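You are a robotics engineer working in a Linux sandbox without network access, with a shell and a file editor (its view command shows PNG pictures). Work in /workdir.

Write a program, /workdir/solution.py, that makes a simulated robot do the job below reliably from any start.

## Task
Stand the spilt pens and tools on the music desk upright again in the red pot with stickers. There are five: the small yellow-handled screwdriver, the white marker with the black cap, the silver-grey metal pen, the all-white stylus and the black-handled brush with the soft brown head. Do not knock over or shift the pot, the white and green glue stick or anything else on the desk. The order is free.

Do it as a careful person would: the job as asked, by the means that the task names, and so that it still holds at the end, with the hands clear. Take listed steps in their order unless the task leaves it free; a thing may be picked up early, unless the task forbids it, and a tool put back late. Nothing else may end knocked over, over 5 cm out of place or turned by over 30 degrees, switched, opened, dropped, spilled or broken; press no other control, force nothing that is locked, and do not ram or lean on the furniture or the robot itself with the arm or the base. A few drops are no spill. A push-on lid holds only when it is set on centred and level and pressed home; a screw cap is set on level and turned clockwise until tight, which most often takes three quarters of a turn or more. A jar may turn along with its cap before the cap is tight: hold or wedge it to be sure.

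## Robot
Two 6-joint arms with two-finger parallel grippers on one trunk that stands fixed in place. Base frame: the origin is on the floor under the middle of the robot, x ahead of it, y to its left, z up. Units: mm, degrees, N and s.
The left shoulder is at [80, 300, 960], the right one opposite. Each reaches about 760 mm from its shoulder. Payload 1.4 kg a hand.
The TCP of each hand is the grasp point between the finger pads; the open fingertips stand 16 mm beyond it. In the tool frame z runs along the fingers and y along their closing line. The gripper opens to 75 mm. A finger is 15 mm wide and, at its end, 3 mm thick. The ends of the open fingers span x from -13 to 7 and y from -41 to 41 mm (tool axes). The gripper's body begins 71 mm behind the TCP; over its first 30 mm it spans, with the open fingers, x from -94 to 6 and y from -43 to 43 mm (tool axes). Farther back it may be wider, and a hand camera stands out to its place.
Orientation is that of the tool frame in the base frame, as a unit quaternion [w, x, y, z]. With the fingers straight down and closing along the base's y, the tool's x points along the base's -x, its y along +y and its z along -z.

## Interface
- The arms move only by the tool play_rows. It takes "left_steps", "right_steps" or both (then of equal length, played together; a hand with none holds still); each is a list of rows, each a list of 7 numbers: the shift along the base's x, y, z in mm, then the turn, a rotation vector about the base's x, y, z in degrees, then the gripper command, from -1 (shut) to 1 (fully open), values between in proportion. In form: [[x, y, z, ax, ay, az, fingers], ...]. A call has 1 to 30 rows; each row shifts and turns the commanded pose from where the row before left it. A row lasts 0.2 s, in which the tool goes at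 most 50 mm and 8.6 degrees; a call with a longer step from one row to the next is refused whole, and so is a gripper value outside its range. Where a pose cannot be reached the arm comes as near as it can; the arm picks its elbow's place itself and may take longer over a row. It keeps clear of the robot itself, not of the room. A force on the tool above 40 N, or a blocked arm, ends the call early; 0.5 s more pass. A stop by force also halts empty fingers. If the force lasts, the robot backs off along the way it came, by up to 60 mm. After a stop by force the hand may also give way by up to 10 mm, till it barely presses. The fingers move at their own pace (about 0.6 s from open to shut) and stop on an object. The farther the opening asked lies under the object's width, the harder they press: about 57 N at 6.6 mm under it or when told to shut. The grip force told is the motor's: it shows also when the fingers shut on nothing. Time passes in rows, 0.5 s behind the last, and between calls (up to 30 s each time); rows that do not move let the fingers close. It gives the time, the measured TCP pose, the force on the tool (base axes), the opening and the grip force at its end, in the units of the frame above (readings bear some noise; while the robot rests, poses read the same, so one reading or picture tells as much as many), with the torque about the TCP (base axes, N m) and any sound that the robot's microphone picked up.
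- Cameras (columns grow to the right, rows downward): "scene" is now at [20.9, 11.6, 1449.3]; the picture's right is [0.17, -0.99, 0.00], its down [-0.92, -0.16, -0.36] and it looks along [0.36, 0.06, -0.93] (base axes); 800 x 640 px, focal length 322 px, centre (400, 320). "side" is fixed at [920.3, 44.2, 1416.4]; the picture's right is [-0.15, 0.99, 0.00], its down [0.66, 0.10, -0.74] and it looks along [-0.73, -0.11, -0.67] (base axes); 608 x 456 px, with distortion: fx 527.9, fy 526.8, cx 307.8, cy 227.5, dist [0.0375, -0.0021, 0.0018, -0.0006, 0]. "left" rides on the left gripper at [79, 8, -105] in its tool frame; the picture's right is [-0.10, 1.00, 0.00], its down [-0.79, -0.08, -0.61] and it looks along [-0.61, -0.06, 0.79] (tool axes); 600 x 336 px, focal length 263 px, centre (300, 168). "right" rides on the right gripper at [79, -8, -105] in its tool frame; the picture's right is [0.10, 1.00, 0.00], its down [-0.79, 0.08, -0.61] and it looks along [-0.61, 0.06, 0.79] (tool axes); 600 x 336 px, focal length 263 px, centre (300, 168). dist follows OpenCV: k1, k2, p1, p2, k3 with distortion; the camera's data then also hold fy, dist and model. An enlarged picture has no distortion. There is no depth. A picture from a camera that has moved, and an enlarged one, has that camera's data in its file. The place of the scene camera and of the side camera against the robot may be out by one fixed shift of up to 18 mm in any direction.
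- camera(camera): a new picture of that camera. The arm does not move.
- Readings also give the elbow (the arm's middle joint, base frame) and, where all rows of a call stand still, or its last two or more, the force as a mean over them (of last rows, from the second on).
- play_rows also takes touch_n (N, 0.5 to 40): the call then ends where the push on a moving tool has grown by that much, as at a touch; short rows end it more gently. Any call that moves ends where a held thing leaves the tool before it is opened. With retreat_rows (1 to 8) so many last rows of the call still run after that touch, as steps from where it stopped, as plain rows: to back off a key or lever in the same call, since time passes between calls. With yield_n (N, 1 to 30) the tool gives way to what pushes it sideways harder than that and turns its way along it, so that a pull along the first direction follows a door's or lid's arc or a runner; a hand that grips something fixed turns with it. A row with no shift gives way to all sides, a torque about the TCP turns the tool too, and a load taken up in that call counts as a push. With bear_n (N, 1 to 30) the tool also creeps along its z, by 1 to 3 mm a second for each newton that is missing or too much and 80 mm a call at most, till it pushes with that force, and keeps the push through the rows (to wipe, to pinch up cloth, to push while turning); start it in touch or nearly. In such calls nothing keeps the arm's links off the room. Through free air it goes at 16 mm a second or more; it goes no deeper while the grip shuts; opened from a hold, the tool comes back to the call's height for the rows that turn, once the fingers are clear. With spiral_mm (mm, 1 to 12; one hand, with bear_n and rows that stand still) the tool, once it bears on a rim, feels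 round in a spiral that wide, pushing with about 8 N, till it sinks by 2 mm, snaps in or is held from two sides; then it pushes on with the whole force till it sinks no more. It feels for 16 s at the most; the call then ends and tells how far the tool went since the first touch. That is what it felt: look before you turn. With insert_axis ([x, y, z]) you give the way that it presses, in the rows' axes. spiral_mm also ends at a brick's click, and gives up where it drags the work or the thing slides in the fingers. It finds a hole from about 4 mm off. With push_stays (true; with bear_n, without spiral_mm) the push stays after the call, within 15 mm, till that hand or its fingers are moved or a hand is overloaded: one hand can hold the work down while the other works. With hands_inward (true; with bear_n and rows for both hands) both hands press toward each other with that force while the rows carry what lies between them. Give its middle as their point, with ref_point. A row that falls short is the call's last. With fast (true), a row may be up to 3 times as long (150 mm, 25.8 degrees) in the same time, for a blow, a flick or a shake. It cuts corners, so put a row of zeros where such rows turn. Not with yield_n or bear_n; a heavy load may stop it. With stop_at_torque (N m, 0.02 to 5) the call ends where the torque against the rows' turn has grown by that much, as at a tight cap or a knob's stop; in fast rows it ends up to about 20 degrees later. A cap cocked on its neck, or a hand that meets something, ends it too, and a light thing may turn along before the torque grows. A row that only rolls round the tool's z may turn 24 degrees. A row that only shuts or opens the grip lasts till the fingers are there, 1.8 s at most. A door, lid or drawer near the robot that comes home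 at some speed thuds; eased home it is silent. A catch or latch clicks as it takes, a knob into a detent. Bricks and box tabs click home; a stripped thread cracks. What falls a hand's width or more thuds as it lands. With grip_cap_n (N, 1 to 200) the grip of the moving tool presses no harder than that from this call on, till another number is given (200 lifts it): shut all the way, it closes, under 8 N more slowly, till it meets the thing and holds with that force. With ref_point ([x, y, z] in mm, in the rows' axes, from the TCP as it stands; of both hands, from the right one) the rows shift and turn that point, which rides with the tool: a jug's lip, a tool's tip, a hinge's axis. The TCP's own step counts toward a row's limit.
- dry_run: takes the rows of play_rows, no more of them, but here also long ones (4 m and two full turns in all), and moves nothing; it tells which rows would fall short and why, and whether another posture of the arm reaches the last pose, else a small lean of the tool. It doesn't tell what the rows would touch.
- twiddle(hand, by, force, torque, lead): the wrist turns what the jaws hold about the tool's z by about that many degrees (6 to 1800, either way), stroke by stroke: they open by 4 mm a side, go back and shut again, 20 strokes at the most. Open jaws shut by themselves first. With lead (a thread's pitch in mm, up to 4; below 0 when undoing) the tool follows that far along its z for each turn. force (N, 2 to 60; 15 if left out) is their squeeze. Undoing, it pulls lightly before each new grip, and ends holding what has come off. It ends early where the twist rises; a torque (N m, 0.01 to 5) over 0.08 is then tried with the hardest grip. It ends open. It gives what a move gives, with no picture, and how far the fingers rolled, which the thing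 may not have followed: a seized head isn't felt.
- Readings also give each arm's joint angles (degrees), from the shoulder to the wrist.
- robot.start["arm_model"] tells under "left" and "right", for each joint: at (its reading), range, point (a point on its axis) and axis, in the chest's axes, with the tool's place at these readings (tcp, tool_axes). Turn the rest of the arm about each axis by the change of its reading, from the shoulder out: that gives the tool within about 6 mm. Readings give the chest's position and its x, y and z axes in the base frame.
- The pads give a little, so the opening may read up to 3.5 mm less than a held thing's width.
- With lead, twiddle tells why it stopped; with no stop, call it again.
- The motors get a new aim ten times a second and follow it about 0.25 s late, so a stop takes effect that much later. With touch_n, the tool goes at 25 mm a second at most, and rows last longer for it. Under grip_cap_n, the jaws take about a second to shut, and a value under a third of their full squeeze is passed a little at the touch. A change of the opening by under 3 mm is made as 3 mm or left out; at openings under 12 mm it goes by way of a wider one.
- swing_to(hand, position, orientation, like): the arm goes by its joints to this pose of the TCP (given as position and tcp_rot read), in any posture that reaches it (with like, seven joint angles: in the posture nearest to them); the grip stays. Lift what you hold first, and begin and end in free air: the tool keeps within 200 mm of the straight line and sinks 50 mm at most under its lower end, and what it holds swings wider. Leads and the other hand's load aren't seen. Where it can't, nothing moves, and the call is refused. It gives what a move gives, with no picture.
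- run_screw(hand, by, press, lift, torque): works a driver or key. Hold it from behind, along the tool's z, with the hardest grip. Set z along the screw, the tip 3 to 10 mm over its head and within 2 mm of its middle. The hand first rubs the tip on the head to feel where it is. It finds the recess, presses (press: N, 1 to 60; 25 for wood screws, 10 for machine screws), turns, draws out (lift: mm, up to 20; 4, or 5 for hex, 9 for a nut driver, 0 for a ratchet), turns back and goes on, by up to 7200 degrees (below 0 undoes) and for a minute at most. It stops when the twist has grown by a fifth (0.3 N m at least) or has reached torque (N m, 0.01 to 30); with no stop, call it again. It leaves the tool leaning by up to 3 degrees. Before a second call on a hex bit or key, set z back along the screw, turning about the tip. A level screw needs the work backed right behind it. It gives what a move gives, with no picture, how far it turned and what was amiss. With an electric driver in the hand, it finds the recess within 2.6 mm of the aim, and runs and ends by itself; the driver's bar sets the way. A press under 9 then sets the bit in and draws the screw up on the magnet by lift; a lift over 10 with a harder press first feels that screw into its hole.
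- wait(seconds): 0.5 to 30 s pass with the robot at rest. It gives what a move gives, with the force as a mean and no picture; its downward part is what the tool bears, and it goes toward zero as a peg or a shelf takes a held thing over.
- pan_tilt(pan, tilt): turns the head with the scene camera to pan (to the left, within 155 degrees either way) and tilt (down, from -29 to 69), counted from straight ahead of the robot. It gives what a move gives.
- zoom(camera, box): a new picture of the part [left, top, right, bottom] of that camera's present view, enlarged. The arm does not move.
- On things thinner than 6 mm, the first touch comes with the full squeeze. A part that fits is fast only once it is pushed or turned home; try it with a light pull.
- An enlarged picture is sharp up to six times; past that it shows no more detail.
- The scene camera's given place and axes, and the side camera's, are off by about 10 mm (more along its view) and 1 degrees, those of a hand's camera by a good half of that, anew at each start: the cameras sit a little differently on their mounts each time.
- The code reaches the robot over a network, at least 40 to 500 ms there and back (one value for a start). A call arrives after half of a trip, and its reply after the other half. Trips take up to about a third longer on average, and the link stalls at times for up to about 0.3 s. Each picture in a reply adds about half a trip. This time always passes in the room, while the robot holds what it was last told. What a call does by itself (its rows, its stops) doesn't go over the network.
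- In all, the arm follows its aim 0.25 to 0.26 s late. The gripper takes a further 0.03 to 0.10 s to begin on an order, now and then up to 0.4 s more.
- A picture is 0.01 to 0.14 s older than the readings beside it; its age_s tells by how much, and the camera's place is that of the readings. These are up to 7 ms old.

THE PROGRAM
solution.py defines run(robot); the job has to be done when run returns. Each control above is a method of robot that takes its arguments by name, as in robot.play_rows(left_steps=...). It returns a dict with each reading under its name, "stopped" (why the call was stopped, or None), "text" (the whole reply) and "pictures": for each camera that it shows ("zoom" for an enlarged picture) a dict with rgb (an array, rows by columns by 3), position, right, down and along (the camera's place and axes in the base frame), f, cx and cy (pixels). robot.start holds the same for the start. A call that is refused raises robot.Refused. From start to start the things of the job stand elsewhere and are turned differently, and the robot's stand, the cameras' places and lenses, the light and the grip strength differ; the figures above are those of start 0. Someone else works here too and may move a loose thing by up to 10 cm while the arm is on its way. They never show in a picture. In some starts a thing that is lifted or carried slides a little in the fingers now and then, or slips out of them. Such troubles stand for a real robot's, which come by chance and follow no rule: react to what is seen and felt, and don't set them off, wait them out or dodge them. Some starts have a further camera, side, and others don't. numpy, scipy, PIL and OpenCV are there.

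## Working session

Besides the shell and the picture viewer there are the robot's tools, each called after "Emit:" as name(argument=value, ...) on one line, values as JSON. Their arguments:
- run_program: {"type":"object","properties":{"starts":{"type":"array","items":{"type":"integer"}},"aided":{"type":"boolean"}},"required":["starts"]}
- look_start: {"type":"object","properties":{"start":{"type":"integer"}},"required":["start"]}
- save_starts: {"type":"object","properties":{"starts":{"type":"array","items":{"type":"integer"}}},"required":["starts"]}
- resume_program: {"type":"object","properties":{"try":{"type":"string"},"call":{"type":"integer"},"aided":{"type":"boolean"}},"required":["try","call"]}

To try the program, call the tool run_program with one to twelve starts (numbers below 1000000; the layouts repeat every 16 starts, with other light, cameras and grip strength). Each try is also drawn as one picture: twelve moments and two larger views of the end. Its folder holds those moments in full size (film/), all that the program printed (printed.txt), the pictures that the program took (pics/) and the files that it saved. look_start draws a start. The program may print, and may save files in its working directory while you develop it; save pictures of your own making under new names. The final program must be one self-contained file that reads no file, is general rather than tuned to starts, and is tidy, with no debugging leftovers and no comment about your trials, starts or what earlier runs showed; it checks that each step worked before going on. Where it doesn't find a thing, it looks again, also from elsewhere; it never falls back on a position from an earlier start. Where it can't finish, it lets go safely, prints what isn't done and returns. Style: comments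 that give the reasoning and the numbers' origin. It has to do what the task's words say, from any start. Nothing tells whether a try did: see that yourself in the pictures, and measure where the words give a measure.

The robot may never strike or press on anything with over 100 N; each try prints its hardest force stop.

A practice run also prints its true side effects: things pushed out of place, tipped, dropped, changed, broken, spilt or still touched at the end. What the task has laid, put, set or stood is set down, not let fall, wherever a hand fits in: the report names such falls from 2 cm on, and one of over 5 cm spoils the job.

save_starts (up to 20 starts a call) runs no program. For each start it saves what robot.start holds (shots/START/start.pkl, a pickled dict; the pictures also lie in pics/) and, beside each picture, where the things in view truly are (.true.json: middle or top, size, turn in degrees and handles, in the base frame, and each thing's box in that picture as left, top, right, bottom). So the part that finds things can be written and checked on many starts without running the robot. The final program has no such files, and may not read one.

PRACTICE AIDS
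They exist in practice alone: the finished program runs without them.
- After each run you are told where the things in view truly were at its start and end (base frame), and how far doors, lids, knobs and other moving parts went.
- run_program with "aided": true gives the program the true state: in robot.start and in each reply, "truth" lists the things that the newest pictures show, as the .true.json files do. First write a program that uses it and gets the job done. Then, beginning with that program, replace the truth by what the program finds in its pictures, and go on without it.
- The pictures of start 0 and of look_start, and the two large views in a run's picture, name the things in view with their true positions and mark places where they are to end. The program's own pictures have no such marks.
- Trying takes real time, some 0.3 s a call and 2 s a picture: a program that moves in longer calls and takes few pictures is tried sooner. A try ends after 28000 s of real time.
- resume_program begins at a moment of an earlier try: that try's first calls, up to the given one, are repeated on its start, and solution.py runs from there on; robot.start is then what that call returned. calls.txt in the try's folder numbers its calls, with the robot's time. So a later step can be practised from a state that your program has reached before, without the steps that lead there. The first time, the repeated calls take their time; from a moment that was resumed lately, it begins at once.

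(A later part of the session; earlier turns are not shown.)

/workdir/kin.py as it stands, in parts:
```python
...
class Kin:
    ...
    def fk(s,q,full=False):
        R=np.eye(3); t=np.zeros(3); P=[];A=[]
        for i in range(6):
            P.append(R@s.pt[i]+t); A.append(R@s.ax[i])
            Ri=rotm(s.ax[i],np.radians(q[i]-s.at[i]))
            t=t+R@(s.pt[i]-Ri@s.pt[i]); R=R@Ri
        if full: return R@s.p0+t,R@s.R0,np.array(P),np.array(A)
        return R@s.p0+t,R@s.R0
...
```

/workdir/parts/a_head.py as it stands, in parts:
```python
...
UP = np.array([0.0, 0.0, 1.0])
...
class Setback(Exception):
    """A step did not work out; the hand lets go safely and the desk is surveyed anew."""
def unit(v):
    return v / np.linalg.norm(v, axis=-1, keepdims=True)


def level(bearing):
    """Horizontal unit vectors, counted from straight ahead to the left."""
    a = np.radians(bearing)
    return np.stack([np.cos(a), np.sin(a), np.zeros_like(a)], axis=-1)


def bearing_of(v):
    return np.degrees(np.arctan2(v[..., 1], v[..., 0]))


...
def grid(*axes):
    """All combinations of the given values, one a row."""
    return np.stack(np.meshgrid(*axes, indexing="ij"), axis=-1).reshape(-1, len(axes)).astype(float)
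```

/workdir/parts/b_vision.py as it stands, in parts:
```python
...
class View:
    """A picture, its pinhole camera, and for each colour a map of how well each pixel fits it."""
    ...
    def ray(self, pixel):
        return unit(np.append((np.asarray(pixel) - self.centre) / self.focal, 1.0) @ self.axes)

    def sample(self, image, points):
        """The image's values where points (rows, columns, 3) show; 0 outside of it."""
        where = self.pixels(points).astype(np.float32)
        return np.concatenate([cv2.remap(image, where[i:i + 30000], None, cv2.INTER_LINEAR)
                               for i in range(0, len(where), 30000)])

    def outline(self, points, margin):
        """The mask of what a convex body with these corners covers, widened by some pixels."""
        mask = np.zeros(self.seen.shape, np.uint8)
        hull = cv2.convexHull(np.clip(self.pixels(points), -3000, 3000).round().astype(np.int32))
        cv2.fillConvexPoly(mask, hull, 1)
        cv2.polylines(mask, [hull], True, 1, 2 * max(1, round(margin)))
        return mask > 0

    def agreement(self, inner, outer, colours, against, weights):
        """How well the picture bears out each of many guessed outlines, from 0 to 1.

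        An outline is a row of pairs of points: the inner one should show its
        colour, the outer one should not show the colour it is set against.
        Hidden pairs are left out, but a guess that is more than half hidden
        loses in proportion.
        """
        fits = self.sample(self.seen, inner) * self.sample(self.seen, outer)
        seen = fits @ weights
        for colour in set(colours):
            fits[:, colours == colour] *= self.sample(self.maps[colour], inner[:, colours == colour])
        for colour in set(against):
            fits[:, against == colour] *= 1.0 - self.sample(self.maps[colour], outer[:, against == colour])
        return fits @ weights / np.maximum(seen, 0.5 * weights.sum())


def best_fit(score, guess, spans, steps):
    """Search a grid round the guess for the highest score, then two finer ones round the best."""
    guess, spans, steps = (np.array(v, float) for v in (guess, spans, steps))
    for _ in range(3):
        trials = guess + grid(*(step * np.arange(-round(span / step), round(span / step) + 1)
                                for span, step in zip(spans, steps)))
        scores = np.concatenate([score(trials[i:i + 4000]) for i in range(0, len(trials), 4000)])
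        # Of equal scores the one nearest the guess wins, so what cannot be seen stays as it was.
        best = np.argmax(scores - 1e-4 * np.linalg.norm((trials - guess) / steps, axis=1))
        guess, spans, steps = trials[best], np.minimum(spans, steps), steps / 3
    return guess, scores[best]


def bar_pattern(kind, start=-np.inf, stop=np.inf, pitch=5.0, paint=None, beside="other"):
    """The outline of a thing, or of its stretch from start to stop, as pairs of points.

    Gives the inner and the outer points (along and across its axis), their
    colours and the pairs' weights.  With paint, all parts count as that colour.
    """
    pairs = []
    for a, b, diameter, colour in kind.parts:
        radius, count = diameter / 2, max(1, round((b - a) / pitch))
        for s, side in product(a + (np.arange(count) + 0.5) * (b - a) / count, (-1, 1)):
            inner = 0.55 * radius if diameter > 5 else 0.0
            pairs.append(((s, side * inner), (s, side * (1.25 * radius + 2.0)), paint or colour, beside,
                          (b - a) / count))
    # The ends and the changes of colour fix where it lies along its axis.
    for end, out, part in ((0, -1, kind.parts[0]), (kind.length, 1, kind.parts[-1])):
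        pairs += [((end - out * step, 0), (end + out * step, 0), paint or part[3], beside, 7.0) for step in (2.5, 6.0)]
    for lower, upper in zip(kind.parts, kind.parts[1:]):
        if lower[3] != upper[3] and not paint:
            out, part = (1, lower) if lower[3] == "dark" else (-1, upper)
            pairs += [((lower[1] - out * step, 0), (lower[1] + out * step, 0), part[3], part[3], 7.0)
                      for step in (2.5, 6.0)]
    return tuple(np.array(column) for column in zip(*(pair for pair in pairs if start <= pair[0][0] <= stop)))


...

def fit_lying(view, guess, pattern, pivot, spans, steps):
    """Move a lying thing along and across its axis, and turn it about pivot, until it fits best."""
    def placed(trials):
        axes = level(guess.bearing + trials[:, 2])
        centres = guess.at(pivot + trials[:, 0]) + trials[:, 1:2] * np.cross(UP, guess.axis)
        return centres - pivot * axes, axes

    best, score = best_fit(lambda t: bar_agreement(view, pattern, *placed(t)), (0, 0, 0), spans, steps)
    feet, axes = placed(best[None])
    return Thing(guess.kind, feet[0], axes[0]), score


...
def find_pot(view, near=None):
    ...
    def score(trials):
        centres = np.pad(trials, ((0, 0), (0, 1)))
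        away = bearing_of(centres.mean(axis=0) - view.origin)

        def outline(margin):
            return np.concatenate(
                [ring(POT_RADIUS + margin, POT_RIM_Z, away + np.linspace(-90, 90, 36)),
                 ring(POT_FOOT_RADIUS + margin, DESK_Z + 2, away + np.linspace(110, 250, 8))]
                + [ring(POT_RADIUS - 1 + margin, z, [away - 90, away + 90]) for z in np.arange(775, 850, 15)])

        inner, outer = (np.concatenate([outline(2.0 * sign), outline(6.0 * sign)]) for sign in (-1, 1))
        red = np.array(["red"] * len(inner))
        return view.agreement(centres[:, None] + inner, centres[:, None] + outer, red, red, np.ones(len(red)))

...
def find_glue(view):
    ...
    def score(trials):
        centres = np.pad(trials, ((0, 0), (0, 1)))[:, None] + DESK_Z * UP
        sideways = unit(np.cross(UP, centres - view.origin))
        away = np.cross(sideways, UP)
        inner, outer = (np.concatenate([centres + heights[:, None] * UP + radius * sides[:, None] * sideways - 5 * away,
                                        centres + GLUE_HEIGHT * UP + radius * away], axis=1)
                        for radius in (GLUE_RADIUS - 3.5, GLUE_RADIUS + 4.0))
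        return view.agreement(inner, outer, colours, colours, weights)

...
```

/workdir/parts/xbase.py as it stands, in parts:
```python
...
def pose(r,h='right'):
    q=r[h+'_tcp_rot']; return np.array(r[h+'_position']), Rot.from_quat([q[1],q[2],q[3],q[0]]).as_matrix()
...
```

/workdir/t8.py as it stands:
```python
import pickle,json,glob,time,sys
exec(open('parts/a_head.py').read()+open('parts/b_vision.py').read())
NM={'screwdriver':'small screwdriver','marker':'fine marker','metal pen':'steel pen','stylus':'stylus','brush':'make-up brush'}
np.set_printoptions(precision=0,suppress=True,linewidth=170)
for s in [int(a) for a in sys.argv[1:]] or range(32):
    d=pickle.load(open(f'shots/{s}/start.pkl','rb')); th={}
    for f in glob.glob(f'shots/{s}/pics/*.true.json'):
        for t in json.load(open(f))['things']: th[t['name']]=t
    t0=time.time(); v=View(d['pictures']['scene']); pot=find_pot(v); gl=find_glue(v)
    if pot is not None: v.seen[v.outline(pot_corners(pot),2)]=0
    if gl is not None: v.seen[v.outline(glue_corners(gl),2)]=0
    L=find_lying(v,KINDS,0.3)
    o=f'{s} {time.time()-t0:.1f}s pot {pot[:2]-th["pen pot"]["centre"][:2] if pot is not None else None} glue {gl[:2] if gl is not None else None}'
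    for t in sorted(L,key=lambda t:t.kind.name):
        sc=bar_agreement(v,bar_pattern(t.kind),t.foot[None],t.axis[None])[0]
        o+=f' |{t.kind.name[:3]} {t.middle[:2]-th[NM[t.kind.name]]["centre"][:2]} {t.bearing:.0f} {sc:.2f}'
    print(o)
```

```bash
cd /workdir; python3 - <<'E'
s=open('parts/b_vision.py').read()
a=s.index('    def agreement('); b=s.index('def best_fit')
s=s[:a]+'''    def agreement(self, inner, outers, colours, against, weights):
        """How well the picture bears out each of many guessed outlines, from 0 to 1.

        An outline is a row of probes.  A probe's inner point should show its
        colour, and none of its outer points the colour that it is set against.
        Hidden probes are left out, but a guess that is more than half hidden
        loses in proportion.
        """
        fits = np.prod([self.sample(self.seen, points) for points in (inner, *outers)], axis=0)
        seen = fits @ weights
        for colour in set(colours):
            fits[:, colours == colour] *= self.sample(self.maps[colour], inner[:, colours == colour])
        for colour, outer in product(set(against), outers):
            fits[:, against == colour] *= 1.0 - self.sample(self.maps[colour], outer[:, against == colour])
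        return fits @ weights / np.maximum(seen, 0.5 * weights.sum())


'''+s[b:]
a=s.index('def bar_pattern'); b=s.index('def fit_lying')
s=s[:a]+'''def bar_pattern(kind, start=-np.inf, stop=np.inf, pitch=5.0, paint=None):
    """The outline of a thing, or of its stretch from start to stop, as probes.

    Gives each probe's inner point and two outer points (along and across the
    axis), its colour, the colour it is set against and its weight.  With
    paint, all parts count as that colour.
    """
    probes = []
    for a, b, diameter, colour in kind.parts:
        count, colour = max(1, round((b - a) / pitch)), paint or colour
        inner, outer = (0.27 * diameter if diameter > 5 else 0.0), 0.62 * diameter + 2.0
        for n, side in product(range(count), (-1, 1)):
            s = a + (n + 0.5) * (b - a) / count
            # Half of the probes ask for bare wood beside it; the others ask only for
            # another colour, so that a thing which lies against another still counts.
            against = paint or ("other" if colour == "gold" or (n % 2) * 2 - 1 == side else colour)
            probes.append(((s, side * inner), (s, -outer), (s, outer), colour, against, (b - a) / count))
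    # The ends and the borders of dark parts fix where it lies along its axis.
    borders = [(0.0, -1, kind.parts[0][3]), (kind.length, 1, kind.parts[-1][3])]
    borders += [(lower[1], 1 if lower[3] == "dark" else -1, "dark") for lower, upper in zip(kind.parts, kind.parts[1:])
                if (lower[3] == "dark") != (upper[3] == "dark") and not paint]
    for (s, out, colour), step in product(borders, (2.5, 6.0)):
        probes.append(((s - out * step, 0), (s + out * step, 0), (s + out * step, 0), paint or colour,
                       paint or colour, 7.0))
    return tuple(np.array(column) for column in zip(*(p for p in probes if start <= p[0][0] <= stop)))


def bar_agreement(view, pattern, feet, axes):
    """Scores for a round bar at each of the given places.  Its outline lies square to the sight line."""
    sideways = unit(np.cross(axes, feet - view.origin))
    inner, *outers = (feet[:, None] + spots[:, :1] * axes[:, None] + spots[:, 1:] * sideways[:, None]
                      for spots in pattern[:3])
    return view.agreement(inner, outers, *pattern[3:])


'''+s[b:]
s=s.replace("centres[:, None] + outer, red, red","[centres[:, None] + outer], red, red").replace("view.agreement(inner, outer, colours, colours, weights)","view.agreement(inner, [outer], colours, colours, weights)")
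open('parts/b_vision.py','w').write(s)
E
python3 t8.py 0 1 3 8 14 21 22 28 30
cat > parts/c_arm.py <<'E'
# --------------------------------------------------------------------------
# The arms
# --------------------------------------------------------------------------

# Link sizes, from robot.start["arm_model"].  Joints here: the arm's bearing,
# shoulder, elbow and wrist pitch, the wrist's swing to the left, and the roll.
SHOULDER_OUT, SHOULDER_Z = 20.0, 960.0
UPPER_ARM, FOREARM, WRIST_LINK = 264.0, 252.2, 74.0
FOREARM_ZERO = -103.76                      # the forearm's pitch with shoulder and elbow at 0
WRIST_IN_TOOL = np.array([-45.0, 0.0, -166.0])
JOINT_LOW = np.array([-140.0, -88.0, 2.0, -88.0, -88.0, -118.0])
JOINT_HIGH = np.array([140.0, 118.0, 175.0, 88.0, 88.0, 118.0])
# Friction leaves each joint this far behind its command (from the readings after slow moves).
JOINT_LAG = np.array([0.18, 0.65, 0.52, 0.33, 0.33, 0.24])

FULL_GAP = 75.0
PAD_POINT = np.array([-1.0, 0.0, 10.0])     # tool: where the axis of a pen lies when the tips are on the desk
TIP_CORNER = np.array([5.0, 0.0, 16.0])     # tool: the corner of the shut fingers that their camera sees foremost


def hand_balls(gap):
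    """Centres (tool frame) and radii of balls that cover the hand; the first two are the fingertips.

    A finger is a wedge: straight on the camera's side, sloping at 45 degrees
    on the other, and 3 mm thick at its end but 25 mm at its root.
    """
    finger = [(0, 13, 2.5), (2, 4, 3.5), (-10, 4, 3.5), (1, -8, 5), (-15, -8, 5), (0, -24, 7.5), (-27, -22, 7),
              (-3, -44, 11), (-25, -44, 11), (-44, -40, 9), (-62, -54, 10), (-84, -60, 10)]
    balls = [(x, side * (gap / 2 + r), z, r) for x, z, r in finger for side in (-1, 1)]
    balls += [(x, y, -82, 16) for x, y in product((-80, -56, -32, -8), (-29, 0, 29))]      # body
    balls += [(-45, 0, -120, 33), (-45, 0, -155, 33), (-82, 0, -108, 20)]                  # motor
    balls += [(x, 0, -119, 12) for x in (10, 32, 54)] + [(89, 0, -119, 24)]                # camera on its rod
    balls = np.array(balls, float)
    return balls[:, :3], balls[:, 3]


class Arm:
    """One arm: its geometry, and moves that allow for the joints' friction."""

    def __init__(self, robot, side):
        self.robot, self.side = robot, side
        point = robot.start["arm_model"][side]["point"][0]
        self.base = np.array([point[0], point[1], SHOULDER_Z])
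        self.read(robot.start)
        self.home = self.joints.copy()
        self.command = self.joints.copy()       # as far as it is known
        self.opening = FULL_GAP                 # as commanded
        self.load = None                        # the Thing it holds, in the tool frame
        self.camera_shift = None                # tool: its camera's true place less the given one
        self.map_shift = np.zeros(3)            # add to places on the head's map to get this arm's

    def read(self, reply):
        w, x, y, z = reply[f"{self.side}_tcp_rot"]
        self.position = np.array(reply[f"{self.side}_position"], float)
        self.rotation = Rotation.from_quat([x, y, z, w]).as_matrix()
        self.gap = reply[f"{self.side}_finger_gap"]
        self.joints = self.solve(self.position, self.rotation)[0]

    def chain(self, joints):
        """TCP, tool axes, elbow, wrist joint and wrist motor for joint angles (..., 6)."""
        bearing, shoulder, elbow, pitch, swing, roll = (np.radians(joints[..., [n]]) for n in range(6))
        out = level(joints[..., 0])
        left = np.cross(UP, out)
        fore, link = shoulder + elbow + np.radians(FOREARM_ZERO), shoulder + elbow + pitch - np.pi / 2
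        elbow_at = self.base + SHOULDER_OUT * out + UPPER_ARM * (np.sin(shoulder) * out + np.cos(shoulder) * UP)
        wrist_at = elbow_at + FOREARM * (np.cos(fore) * out - np.sin(fore) * UP)
        link_axis = np.cos(link) * out - np.sin(link) * UP
        z = np.cos(swing) * link_axis + np.sin(swing) * left
        unrolled_y = np.cos(swing) * left - np.sin(swing) * link_axis
        unrolled_x = np.cross(unrolled_y, z)
        x = np.cos(roll) * unrolled_x + np.sin(roll) * unrolled_y
        rotation = np.stack([x, np.cross(z, x), z], axis=-1)
        centre = wrist_at + WRIST_LINK * link_axis
        return centre - rotation @ WRIST_IN_TOOL, rotation, elbow_at, wrist_at, centre - 45.0 * unrolled_x

    def solve(self, position, rotation):
        """Joint angles for TCP poses, and the degrees to spare to the nearest limit (under 0: out of reach)."""
        centre = position + rotation @ WRIST_IN_TOOL - self.base
        bearing = bearing_of(centre)
        out = level(bearing)
        left = np.cross(UP, out)
        x, z = rotation[..., 0], rotation[..., 2]
        link = np.arctan2(-z[..., 2], (z * out).sum(-1))
        link = np.where(link < -np.pi / 2, link + 2 * np.pi, link)
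        swing = np.arcsin(np.clip((z * left).sum(-1), -1, 1))
        link_axis = np.cos(link)[..., None] * out - np.sin(link)[..., None] * UP
        unrolled_y = np.cos(swing)[..., None] * left - np.sin(swing)[..., None] * link_axis
        roll = np.arctan2((x * unrolled_y).sum(-1), (x * np.cross(unrolled_y, z)).sum(-1))
        wrist = centre - WRIST_LINK * link_axis - SHOULDER_OUT * out
        ahead, height = (wrist * out).sum(-1), wrist[..., 2]
        span = np.hypot(ahead, height)
        at_shoulder = np.arccos(np.clip((UPPER_ARM**2 + span**2 - FOREARM**2) / (2 * UPPER_ARM * span), -1, 1))
        at_elbow = np.arccos(np.clip((UPPER_ARM**2 + FOREARM**2 - span**2) / (2 * UPPER_ARM * FOREARM), -1, 1))
        shoulder = np.degrees(np.arctan2(ahead, height) - at_shoulder)
        elbow = 90.0 - FOREARM_ZERO - np.degrees(at_elbow)
        joints = np.stack([bearing, shoulder, elbow, np.degrees(link) + 90.0 - shoulder - elbow,
                           np.degrees(swing), np.degrees(roll)], axis=-1)
        spare = np.minimum(joints - JOINT_LOW, JOINT_HIGH - joints).min(axis=-1)
        # Near full stretch the elbow swings far for a small step; 2.5 mm of reach count as one degree.
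        return joints, np.minimum(spare, (UPPER_ARM + FOREARM - span) / 2.5)

    def balls(self, joints, gap, load=None):
        """Centres (..., n, 3) and radii of balls that cover the hand, what it holds, the wrist and the forearm."""
        position, rotation, elbow, wrist, motor = self.chain(joints)
        centres, radii = hand_balls(gap)
        if load is not None:
            centres, radii = (np.concatenate(pair) for pair in zip((centres, radii), load.balls()))
        centres = position[..., None, :] + centres @ np.swapaxes(rotation, -1, -2)
        links = [motor, (motor + wrist) / 2] + [wrist + share * (elbow - wrist) for share in (0, 0.25, 0.5, 0.75, 1)]
        return (np.concatenate([centres, np.stack(links, axis=-2)], axis=-2),
                np.concatenate([radii, [42, 42, 45, 38, 38, 38, 50]]))

    def play(self, rows, **options):
        reply = self.robot.play_rows(**{f"{self.side}_steps": rows}, **options)
        self.read(reply)
        if reply["stopped"]:
            self.command = self.joints.copy()
            raise Setback(f"the {self.side} arm stopped: {reply['stopped']}")

    def follow(self, waypoints, pace=25.0, pressing=False):
        """Go through joint-space waypoints at up to pace mm a row.

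        Each joint is commanded past its waypoint by its lag, in the way that it
        is moving.  Afterwards the readings correct what is believed of the
        command, unless the hand may be pressing on something.
        """
        rows, before, fingers = [], self.joints, 2.0 * self.opening / FULL_GAP - 1.0
        for joints in waypoints:
            lag = JOINT_LAG * np.clip((joints - before) / 0.12, -1.0, 1.0)
            goal = np.clip(joints + lag, JOINT_LOW, JOINT_HIGH)
            positions, rotations = self.chain(np.linspace(self.command, goal, 21))[:2]
            shifts = np.linalg.norm(np.diff(positions, axis=0), axis=1)
            turns = np.degrees(Rotation.from_matrix(rotations[1:] @ np.swapaxes(rotations[:-1], 1, 2)).magnitude())
            count = int(np.ceil(20 * max(shifts.max() / pace, turns.max() / min(7.5, pace / 4), 0.01)))
            positions, rotations = self.chain(np.linspace(self.command, goal, count + 1))[:2]
            turns = np.degrees(Rotation.from_matrix(rotations[1:] @ np.swapaxes(rotations[:-1], 1, 2)).as_rotvec())
            rows += np.c_[np.diff(positions, axis=0), turns, np.full(count, fingers)].tolist()
            self.command, before = goal, joints
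        for first in range(0, len(rows), 30):
            self.play(rows[first:first + 30])
        if not pressing:
            excess = self.command - self.joints - lag
            slack = JOINT_LAG * 1.2 - abs(lag)
            self.command -= 0.7 * (excess - np.clip(excess, -slack, slack))

    def line(self, position, rotation=None, pace=15.0, pressing=False):
        """Go straight to a pose."""
        rotation = self.rotation if rotation is None else rotation
        turn = Rotation.from_matrix(rotation @ self.rotation.T).as_rotvec()
        count = int(max(np.linalg.norm(position - self.position) / (0.9 * pace), np.degrees(np.linalg.norm(turn)) / 5)) + 1
        shares = np.linspace(0, 1, count + 1)[1:, None]
        joints, spare = self.solve(self.position + shares * (position - self.position),
                                   Rotation.from_rotvec(shares * turn).as_matrix() @ self.rotation)
        if spare[-1] < 0 or spare.min() < -2:
            raise Setback(f"the {self.side} arm cannot reach {position.round()}")
        self.follow(joints, pace, pressing)

    def settle(self, position, rotation=None, within=1.5, pace=15.0):
        """Go straight to a pose, and again while the readings are not within some mm of it."""
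        rotation = self.rotation if rotation is None else rotation
        for _ in range(3):
            self.line(position, rotation, pace)
            if np.linalg.norm(self.position - position) < within:
                break

    def set_fingers(self, gap, **options):
        self.opening = gap
        self.play([[0.0] * 6 + [2.0 * gap / FULL_GAP - 1.0]] * 2, **options)

    def look(self):
        """A view from the hand's camera, with the hand itself marked as hidden."""
        picture = self.robot.camera(camera=self.side)["pictures"][self.side]
        view = View(picture)
        if self.camera_shift is not None:
            view.origin = view.origin + self.rotation @ self.camera_shift
        for side in (-1, 1):
            finger = [(x, side * (self.gap / 2 + y), z) for x, z, thick in
                      ((6, 17, 4), (-7, 17, 4), (7, -45, 23), (-60, -45, 23)) for y in (0, thick)]
            view.seen[view.outline(self.position + finger @ self.rotation.T, 2)] = 0
        view.seen[view.outline(self.position + grid((-94, 7), (-65, 65), (-55, -75)) @ self.rotation.T, 2)] = 0
        return view


E
cat > t9.py <<'E'
import pickle
exec(open('parts/a_head.py').read()+open('parts/b_vision.py').read()+open('parts/c_arm.py').read())
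from kin import Kin
class R: start=pickle.load(open('shots/0/start.pkl','rb'))
np.set_printoptions(precision=2,suppress=True,linewidth=150)
rng=np.random.default_rng(0)
for side in ('right','left'):
    A=Arm(R,side); K=Kin(R.start,side); print(A.joints,K.at)
    for i in range(4):
        q=np.array([20,40,80,30,90,0])+rng.uniform(-45,45,6); p,Rm=K.fk(q); j,sp=A.solve(p,Rm); print(q,j,sp,np.abs(A.chain(j)[0]-p).max())
c=pickle.load(open('runs/004_start0/log.pkl','rb'))[1]['pictures']['scene']
v=View(c); cv2.imwrite('v.png',c['rgb'][:,:,::-1])
c=R.start['pictures']['scene']; v=View(c)
for px in ((141,465),(180,378),(672,590),(668,490),(400,385)):
    r=v.ray(px); print([ (v.origin+r*(z-v.origin[2])/r[2]).round() for z in (880,900)])
E
python3 t9.py
```

```text
0 4.4s pot [-30. -11.] glue [573.   8.] |bru [-27. -10.] 147 0.80 |mar [-21.  -6.] -2 0.93 |met [-23.  -4.] 179 0.53 |scr [-25.  -3.] -2 0.59 |sty [-21.  -5.] -2 0.86
1 6.8s pot [20. 10.] glue [ 675. -117.] |bru [17. 16.] 130 0.85 |mar [19. 16.] -45 0.87 |met [19. 17.] 136 0.58 |scr [18. 10.] -44 0.57 |sty [20. 13.] 135 0.92
3 5.4s pot [-5. -6.] glue [550. -36.] |bru [-6. -5.] -169 0.91 |mar [-9. -4.] 0 0.91 |met [-11.  -4.] -180 0.65 |scr [51. -7.] -180 0.76 |sty [ 1. -6.] -180 0.84
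8 5.0s pot [-40.  13.] glue [562.  28.] |bru [-31.   3.] -97 0.78 |mar [-23.  10.] -1 0.93 |met [-29.  12.] 179 0.55 |scr [-27.  17.] -1 0.59 |sty [-22.  12.] -2 0.86
14 5.1s pot [13.  3.] glue [668.  22.] |bru [26.  3.] 9 0.77 |mar [17.  1.] 0 0.88 |met [13.  2.] -180 0.41 |scr [19.  3.] -0 0.59 |sty [22.  1.] 180 0.89
21 5.5s pot [13.  3.] glue [665.  23.] |bru [ 9. 10.] 78 0.71 |mar [6. 3.] 1 0.90 |met [1. 3.] 0 0.46 |scr [10. -1.] 1 0.55 |sty [10.  1.] 0 0.92
22 4.2s pot [18.  9.] glue [618.  31.] |bru [16. 10.] 169 0.83 |mar [18.  8.] 1 0.94 |met [13.  8.] 1 0.58 |scr [20.  9.] 1 0.58 |sty [22.  8.] 0 0.86
28 4.7s pot [-17. -18.] glue [586.  -0.] |bru [-16. -20.] 175 0.83 |mar [-12. -18.] -0 0.92 |met [-18. -16.] 180 0.49 |scr [-12. -14.] -1 0.59 |sty [ -7. -16.] -1 0.87
30 5.6s pot [  7. -18.] glue [662.   1.] |bru [ 22. -16.] 8 0.73 |mar [ 11. -17.] -0 0.89 |met [  4. -16.] 180 0.44 |scr [ 11. -17.] 0 0.57 |sty [ 13. -17.] 180 0.90
[-0.21 26.98 93.07 60.29  0.34 -0.21] [-0.22 26.77 93.29 60.3  89.67 -0.23]
[ 32.33  19.28  38.69 -13.51 118.19  37.15] [ 32.23  19.34  38.38 -13.22 -28.12  37.23] 4.744461722175425 2.2737367544323206e-13
[ 29.6   60.65  83.93  69.16 118.43 -44.75] [ 29.69  60.86  83.74  69.18 -28.38 -44.67] 18.82017083553464 2.8421709430404007e-13
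[ 52.17  -1.98 100.67   0.81 122.69   3.73] [ 52.15  -1.85 100.31   1.04 -32.66   3.73] 55.33667107261781 2.2737367544323206e-13
[  1.97  33.04  37.55  -3.81 105.36  13.25] [  1.95  33.3   36.81  -3.33 -15.33  13.26] 4.162406841534198 2.2737367544323206e-13
[-0.27 26.82 92.72 61.03  0.57  0.18] [ 0.3  26.58 92.98 61.04 90.61 -0.18]
[ 30.38  29.53 124.75  73.28 106.7   13.54] [-30.28  29.75 124.64  73.14  16.77 -13.47] 14.863838346182092 1.1368683772161603e-13
[ 36.96  30.    47.16  49.93  92.28 -17.08] [-36.98  30.43  46.28  50.37   2.29  17.07] 8.25617984818923 2.2737367544323206e-13
[ 18.73  75.05 119.06  17.2   96.44 -16.03] [-18.75  75.22 118.79  17.31   6.42  16.01] 42.783982837217025 8.526512829121202e-14
[28.49 25.41 70.25 65.12 65.44 11.09] [-28.46  25.7   69.81  65.28 -24.57 -11.06] 22.718657340442448 2.2737367544323206e-13
[array([-80., 417., 880.]), array([-76., 403., 900.])]
[array([ 64., 413., 880.]), array([ 62., 399., 900.])]
[array([-103., -405.,  880.]), array([ -99., -390.,  900.])]
[array([  28., -415.,  880.]), array([  27., -400.,  900.])]
[array([118.,  27., 880.]), array([114.,  27., 900.])]
```

```bash
cd /workdir; ls; ls parts runs; cat parts/a_head.py
```

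```text
kin.py
m_scene.png
parts
pics
runs
shots
solution.py
start0
t1.py
t2.py
t3.py
t4.py
t5.py
t6.py
t7.py
t8.py
t9.py
v.png
parts:
a_head.py
b_vision.py
c_arm.py
xbase.py

runs:
003_start1
004_start0
005_start0
006_start0
006_start13
006_start6
"""Stand five spilt pens and tools upright in the red pot.

The head camera maps the desk.  For each thing a planner picks an arm and a
grip at the upper end that can be reached and is clear of everything, both on
the desk and over the pot; a thing that has no such grip is first laid down
where it has one.  The hand's camera steers the fingers onto the thing, the head
camera steers its lower end into the pot, and it is lowered to the pot's floor
before the fingers open.

Units are mm, degrees and N, in the base frame unless "tool" is said.
"""
from dataclasses import dataclass, replace
from itertools import product

import cv2
import numpy as np
from scipy.spatial.transform import Rotation

UP = np.array([0.0, 0.0, 1.0])

# Sizes of the desk and the things, measured in enlarged top views.
DESK_Z = 750.0
POT_RIM_Z = DESK_Z + 110.0
POT_FLOOR_Z = DESK_Z + 7.0
POT_RADIUS = 44.0           # outside, at the rim; the wall is 4 mm thick
POT_FOOT_RADIUS = 40.0
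GLUE_RADIUS = 10.0
GLUE_HEIGHT = 86.0


@dataclass(frozen=True)
class Kind:
    """A thing as a row of round parts, from the end that goes down to the top."""
    name: str
    parts: tuple            # (from, to, diameter, colour) each
    grip: float             # where it is held for the pot, from its lower end
    axis_z: float           # height of its axis over the desk as it lies
    either_way: bool        # whether it may stand on either end

    @property
    def length(self):
        return self.parts[-1][1]

    def diameter(self, at):
        return next((d for _, to, d, _ in self.parts if at <= to), self.parts[-1][2])

    def reversed(self):
        parts = tuple((self.length - b, self.length - a, d, c) for a, b, d, c in self.parts[::-1])
        return replace(self, parts=parts)


# The pot is 103 mm deep inside, so a grip 115 mm or more from the lower end
# keeps the fingers over the rim.  The brush is held at its ferrule, head up,
# and the screwdriver by its handle, blade down.
KINDS = (
    Kind("screwdriver", ((0, 56, 3.5, "plain"), (56, 130, 11.5, "yellow")), 116, 6.0, False),
    Kind("marker", ((0, 47, 11.5, "dark"), (47, 140, 11, "white")), 123, 6.0, True),
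    Kind("metal pen", ((0, 147, 9.5, "grey"),), 126, 5.0, True),
    Kind("stylus", ((0, 135, 9, "white"),), 119, 4.5, True),
    Kind("brush", ((0, 20, 8, "dark"), (20, 90, 12, "dark"), (90, 120, 16, "gold"),
                   (120, 140, 30, "dark"), (140, 170, 44, "dark")), 106, 12.0, False),
)


@dataclass(frozen=True)
class Thing:
    """A thing somewhere: its lower end, and the unit vector from there to its top."""
    kind: Kind
    foot: np.ndarray
    axis: np.ndarray

    def at(self, distance):
        return self.foot + np.multiply.outer(distance, self.axis)

    @property
    def middle(self):
        return self.at(self.kind.length / 2)

    @property
    def bearing(self):
        return bearing_of(self.axis)

    def reversed(self):
        return Thing(self.kind.reversed(), self.at(self.kind.length), -self.axis)

    def shifted(self, by):
        return replace(self, foot=self.foot + by)

    def balls(self):
        """Centres and radii of balls that fill it."""
        along = np.linspace(3, self.kind.length - 3, 20)
        return self.at(along), np.array([self.kind.diameter(s) / 2 for s in along])


class Setback(Exception):
    """A step did not work out; the hand lets go safely and the desk is surveyed anew."""


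def unit(v):
    return v / np.linalg.norm(v, axis=-1, keepdims=True)


def level(bearing):
    """Horizontal unit vectors, counted from straight ahead to the left."""
    a = np.radians(bearing)
    return np.stack([np.cos(a), np.sin(a), np.zeros_like(a)], axis=-1)


def bearing_of(v):
    return np.degrees(np.arctan2(v[..., 1], v[..., 0]))


def wrapped(angle):
    return (angle + 180.0) % 360.0 - 180.0


def turned(axis, angle):
    return Rotation.from_rotvec(np.radians(angle) * np.asarray(axis)).as_matrix()


def ramp(x, zero, one):
    return np.clip((x - zero) / (one - zero), 0.0, 1.0)


def grid(*axes):
    """All combinations of the given values, one a row."""
    return np.stack(np.meshgrid(*axes, indexing="ij"), axis=-1).reshape(-1, len(axes)).astype(float)
```

```bash
cd /workdir; cat parts/b_vision.py
```

```text
# --------------------------------------------------------------------------
# Seeing
# --------------------------------------------------------------------------

# The part of the desk's plane that the arms can work in, as a top view.
CELL = 2.0
MAP_X = np.arange(130.0, 800.0, CELL)
MAP_Y = np.arange(-300.0, 330.0, CELL)
MAP_POINTS = grid(MAP_X, MAP_Y, [DESK_Z]).reshape(len(MAP_X), len(MAP_Y), 3)


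class View:
    """A picture, its pinhole camera, and for each colour a map of how well each pixel fits it."""

    def __init__(self, picture, wood=None):
        self.rgb = cv2.GaussianBlur(picture["rgb"].astype(np.float32), (0, 0), 0.8)
        self.origin = np.array(picture["position"], float)
        self.axes = np.array([picture["right"], picture["down"], picture["along"]], float)
        self.focal = float(picture["f"])
        self.centre = np.array([picture["cx"], picture["cy"]]) - 0.5    # of pixel indices
        self.seen = np.ones(self.rgb.shape[:2], np.float32)             # 0 where the hand is in the way
        self.wood = self._wood_colour() if wood is None else wood
        self.maps = self._colour_maps()

    def _wood_colour(self):
        """The desk is by far the largest dull yellow area in the work space."""
        colours = self.sample(self.rgb, MAP_POINTS[::2, ::2]).reshape(-1, 3) + 1.0
        green, blue = colours[:, 1] / colours[:, 0], colours[:, 2] / colours[:, 1]
        like = (green > 0.72) & (green < 1.12) & (blue > 0.33) & (blue < 0.78) & (colours[:, 1] > 50)
        if like.sum() < 30:
            raise Setback("the desk is not in view")
        return np.median(colours[like], axis=0)

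    def _colour_maps(self):
        """Colours as ratios to the desk's, which cancels the light's strength and cast.

        On this scale colourless things have 0.4 to 0.5 more (log) blue than
        wood, the yellow handle 0.6 or more less, and the pot over 0.8 more red.
        """
        ratio = (self.rgb + 6.0) / (self.wood + 6.0).astype(np.float32)
        blue, red = np.log(ratio[..., 2] / ratio[..., 1]), np.log(ratio[..., 0] / ratio[..., 1])
        light = ratio[..., 1]
        wood = (ramp(blue, 0.33, 0.20) * ramp(blue, -0.42, -0.25) * ramp(abs(red), 0.32, 0.20)
                * ramp(light, 0.30, 0.42))
        # Brightness counts against the wood close by, so that shadows matter little.
        light = light * (cv2.blur(wood, (45, 45)) + 0.02) / (cv2.blur(wood * light, (45, 45)) + 0.02)
        colourless = ramp(blue, 0.16, 0.30) * ramp(red, 0.45, 0.25)
        yellow = ramp(blue, -0.22, -0.45) * ramp(light, 0.2, 0.35)
        maps = {
            "wood": wood,
            "other": 1.0 - wood,
            "plain": colourless,
            "white": colourless * ramp(light, 0.72, 0.95),
            "grey": colourless * (1.0 - 0.7 * ramp(light, 0.85, 1.10)),
            "dark": ramp(light, 0.80, 0.60) * ramp(blue, 0.05, 0.20) * ramp(red, 0.55, 0.40),
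            "yellow": yellow,
            "gold": 1.0 - colourless,
            "red": ramp(red, 0.45, 0.70) * ramp(ratio[..., 0], 0.12, 0.2),
            "green": ramp(red, -0.35, -0.50) * ramp(blue, 0.7, 0.5) * ramp(light, 0.3, 0.45),
        }
        return {name: image.astype(np.float32) for name, image in maps.items()}

    def pixels(self, points):
        local = (np.asarray(points) - self.origin) @ self.axes.T
        return self.centre + self.focal * local[..., :2] / np.maximum(local[..., 2:], 1.0)

    def ray(self, pixel):
        return unit(np.append((np.asarray(pixel) - self.centre) / self.focal, 1.0) @ self.axes)

    def sample(self, image, points):
        """The image's values where points (rows, columns, 3) show; 0 outside of it."""
        where = self.pixels(points).astype(np.float32)
        return np.concatenate([cv2.remap(image, where[i:i + 30000], None, cv2.INTER_LINEAR)
                               for i in range(0, len(where), 30000)])

    def outline(self, points, margin):
        """The mask of what a convex body with these corners covers, widened by some pixels."""
        mask = np.zeros(self.seen.shape, np.uint8)
        hull = cv2.convexHull(np.clip(self.pixels(points), -3000, 3000).round().astype(np.int32))
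        cv2.fillConvexPoly(mask, hull, 1)
        cv2.polylines(mask, [hull], True, 1, 2 * max(1, round(margin)))
        return mask > 0

    def agreement(self, inner, outers, colours, against, weights):
        """How well the picture bears out each of many guessed outlines, from 0 to 1.

        An outline is a row of probes.  A probe's inner point should show its
        colour, and none of its outer points the colour that it is set against.
        Hidden probes are left out, but a guess that is more than half hidden
        loses in proportion.
        """
        fits = np.prod([self.sample(self.seen, points) for points in (inner, *outers)], axis=0)
        seen = fits @ weights
        for colour in set(colours):
            fits[:, colours == colour] *= self.sample(self.maps[colour], inner[:, colours == colour])
        for colour, outer in product(set(against), outers):
            fits[:, against == colour] *= 1.0 - self.sample(self.maps[colour], outer[:, against == colour])
        return fits @ weights / np.maximum(seen, 0.5 * weights.sum())


def best_fit(score, guess, spans, steps):
    """Search a grid round the guess for the highest score, then two finer ones round the best."""
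    guess, spans, steps = (np.array(v, float) for v in (guess, spans, steps))
    for _ in range(3):
        trials = guess + grid(*(step * np.arange(-round(span / step), round(span / step) + 1)
                                for span, step in zip(spans, steps)))
        scores = np.concatenate([score(trials[i:i + 4000]) for i in range(0, len(trials), 4000)])
        # Of equal scores the one nearest the guess wins, so what cannot be seen stays as it was.
        best = np.argmax(scores - 1e-4 * np.linalg.norm((trials - guess) / steps, axis=1))
        guess, spans, steps = trials[best], np.minimum(spans, steps), steps / 3
    return guess, scores[best]


def bar_pattern(kind, start=-np.inf, stop=np.inf, pitch=5.0, paint=None):
    """The outline of a thing, or of its stretch from start to stop, as probes.

    Gives each probe's inner point and two outer points (along and across the
    axis), its colour, the colour it is set against and its weight.  With
    paint, all parts count as that colour.
    """
    probes = []
    for a, b, diameter, colour in kind.parts:
        count, colour = max(1, round((b - a) / pitch)), paint or colour
        inner, outer = (0.27 * diameter if diameter > 5 else 0.0), 0.62 * diameter + 2.0
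        for n, side in product(range(count), (-1, 1)):
            s = a + (n + 0.5) * (b - a) / count
            # Half of the probes ask for bare wood beside it; the others ask only for
            # another colour, so that a thing which lies against another still counts.
            against = paint or ("other" if colour == "gold" or (n % 2) * 2 - 1 == side else colour)
            probes.append(((s, side * inner), (s, -outer), (s, outer), colour, against, (b - a) / count))
    # The ends and the borders of dark parts fix where it lies along its axis.
    borders = [(0.0, -1, kind.parts[0][3]), (kind.length, 1, kind.parts[-1][3])]
    borders += [(lower[1], 1 if lower[3] == "dark" else -1, "dark") for lower, upper in zip(kind.parts, kind.parts[1:])
                if (lower[3] == "dark") != (upper[3] == "dark") and not paint]
    for (s, out, colour), step in product(borders, (2.5, 6.0)):
        probes.append(((s - out * step, 0), (s + out * step, 0), (s + out * step, 0), paint or colour,
                       paint or colour, 7.0))
    return tuple(np.array(column) for column in zip(*(p for p in probes if start <= p[0][0] <= stop)))


def bar_agreement(view, pattern, feet, axes):
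    """Scores for a round bar at each of the given places.  Its outline lies square to the sight line."""
    sideways = unit(np.cross(axes, feet - view.origin))
    inner, *outers = (feet[:, None] + spots[:, :1] * axes[:, None] + spots[:, 1:] * sideways[:, None]
                      for spots in pattern[:3])
    return view.agreement(inner, outers, *pattern[3:])


def fit_lying(view, guess, pattern, pivot, spans, steps):
    """Move a lying thing along and across its axis, and turn it about pivot, until it fits best."""
    def placed(trials):
        axes = level(guess.bearing + trials[:, 2])
        centres = guess.at(pivot + trials[:, 0]) + trials[:, 1:2] * np.cross(UP, guess.axis)
        return centres - pivot * axes, axes

    best, score = best_fit(lambda t: bar_agreement(view, pattern, *placed(t)), (0, 0, 0), spans, steps)
    feet, axes = placed(best[None])
    return Thing(guess.kind, feet[0], axes[0]), score


def find_lying(view, kinds, enough=0.5):
    """Find the things that lie on the desk.  The best match goes first and claims its pixels."""
    # Each thing has a part about 10 mm thick at two thirds or at a third of its length, so
    # only narrow spots amid the wood need be tried for that point.
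    other = view.sample(view.maps["other"] * view.seen, MAP_POINTS + 6.0 * UP)
    wood = view.sample(view.maps["wood"], MAP_POINTS + 6.0 * UP)
    spots = MAP_POINTS[(cv2.blur(other, (3, 3)) > 0.6) & (cv2.blur(wood, (13, 13)) > 0.25)][::2]
    if len(spots) == 0:
        return []
    candidates = []
    for kind in kinds:
        pivot = kind.length * (1 / 3 if kind.name == "brush" else 2 / 3)
        coarse, fine = bar_pattern(kind, pitch=16.0), bar_pattern(kind)
        centres = spots + kind.axis_z * UP
        bearings = np.arange(0.0, 360.0, 5.0)
        scores = np.array([bar_agreement(view, coarse, centres - pivot * axis, np.tile(axis, (len(spots), 1)))
                           for axis in level(bearings)])
        for _ in range(4):
            turn, spot = np.unravel_index(np.argmax(scores), scores.shape)
            if scores[turn, spot] < 0.6 * enough:
                break
            axis = level(bearings[turn])
            guess = Thing(kind, centres[spot] - pivot * axis, axis)
            candidates.append(fit_lying(view, guess, fine, pivot, (21, 3, 4), (3, 1, 1)))
            offset = centres - centres[spot]
            same_line = (abs(offset @ np.cross(UP, axis)) < 9) & (abs(offset @ axis) < 110)
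            scores[np.ix_(abs(wrapped(bearings - bearings[turn])) < 90, same_line)] = -1.0
    found = []
    for thing, score in sorted(candidates, key=lambda pair: -pair[1]):
        if score > enough and not any(o.kind.name == thing.kind.name or coincide(o, thing) for o in found):
            found.append(thing)
    return found


def coincide(one, other):
    """Whether two matches run along the same pixels for a good part of their length."""
    gaps = np.linalg.norm(one.balls()[0][:, None, :2] - other.balls()[0][None, :, :2], axis=-1)
    return np.mean(gaps.min(axis=1) < 7.0) > 0.3


def ring(radius, z, bearings):
    return radius * level(np.asarray(bearings, float)) + z * UP


def pot_corners(centre):
    around = np.arange(0, 360, 15)
    return centre + np.concatenate([ring(POT_FOOT_RADIUS + 6, DESK_Z, around), ring(POT_RADIUS + 3, POT_RIM_Z, around)])


def glue_corners(centre):
    around = np.arange(0, 360, 45)
    return centre + np.concatenate([ring(GLUE_RADIUS, z, around) for z in (DESK_Z, DESK_Z + GLUE_HEIGHT)])


def find_pot(view, near=None):
    """The pot's axis as (x, y, 0), from its red outline, or None.

    The outline is the far half of the rim, the two sides and the near half of
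    the foot.  The rim counts double, since that is where things go in.
    """
    def score(trials):
        centres = np.pad(trials, ((0, 0), (0, 1)))
        away = bearing_of(centres.mean(axis=0) - view.origin)

        def outline(margin):
            return np.concatenate(
                [ring(POT_RADIUS + margin, POT_RIM_Z, away + np.linspace(-90, 90, 36)),
                 ring(POT_FOOT_RADIUS + margin, DESK_Z + 2, away + np.linspace(110, 250, 8))]
                + [ring(POT_RADIUS - 1 + margin, z, [away - 90, away + 90]) for z in np.arange(775, 850, 15)])

        inner, outer = (np.concatenate([outline(2.0 * sign), outline(6.0 * sign)]) for sign in (-1, 1))
        red = np.array(["red"] * len(inner))
        return view.agreement(centres[:, None] + inner, [centres[:, None] + outer], red, red, np.ones(len(red)))

    if near is None:
        red = view.sample(view.maps["red"], MAP_POINTS + (POT_RIM_Z - DESK_Z) * UP)
        filled = cv2.blur(red, (35, 35))
        near = MAP_POINTS[np.unravel_index(np.argmax(filled), filled.shape)]
        spans = (84, 40)    # the pot's near wall fills the top view as well as its mouth does
    else:
        spans = (16, 16)
    best, fit = best_fit(score, near[:2], spans, (4, 4))
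    best, fit = best_fit(score, best, (3, 3), (1, 1))
    return np.append(best, 0.0) if fit > 0.4 else None


def find_glue(view):
    """The glue stick's axis as (x, y, 0), or None: white, with a green band 13 to 28 mm up."""
    heights = np.tile(np.arange(16.0, GLUE_HEIGHT, 6.0), 2)
    sides = np.repeat([-1.0, 1.0], len(heights) // 2)
    colours = np.append(np.where(heights < 30, "green", "white"), "white")
    weights = np.append(np.ones(len(heights)), 5.0)

    def score(trials):
        centres = np.pad(trials, ((0, 0), (0, 1)))[:, None] + DESK_Z * UP
        sideways = unit(np.cross(UP, centres - view.origin))
        away = np.cross(sideways, UP)
        inner, outer = (np.concatenate([centres + heights[:, None] * UP + radius * sides[:, None] * sideways - 5 * away,
                                        centres + GLUE_HEIGHT * UP + radius * away], axis=1)
                        for radius in (GLUE_RADIUS - 3.5, GLUE_RADIUS + 4.0))
        return view.agreement(inner, [outer], colours, colours, weights)

    white = view.sample(view.maps["white"], MAP_POINTS + 70.0 * UP)
    wood = view.sample(view.maps["wood"], MAP_POINTS + 70.0 * UP)
    spots = MAP_POINTS[(cv2.blur(white, (5, 5)) > 0.7) & (cv2.blur(wood, (21, 21)) > 0.15)][:, :2]
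    if len(spots) == 0:
        return None
    best, fit = best_fit(score, spots[np.argmax(score(spots))], (10, 4), (2, 2))
    return np.append(best, 0.0) if fit > 0.5 else None
```

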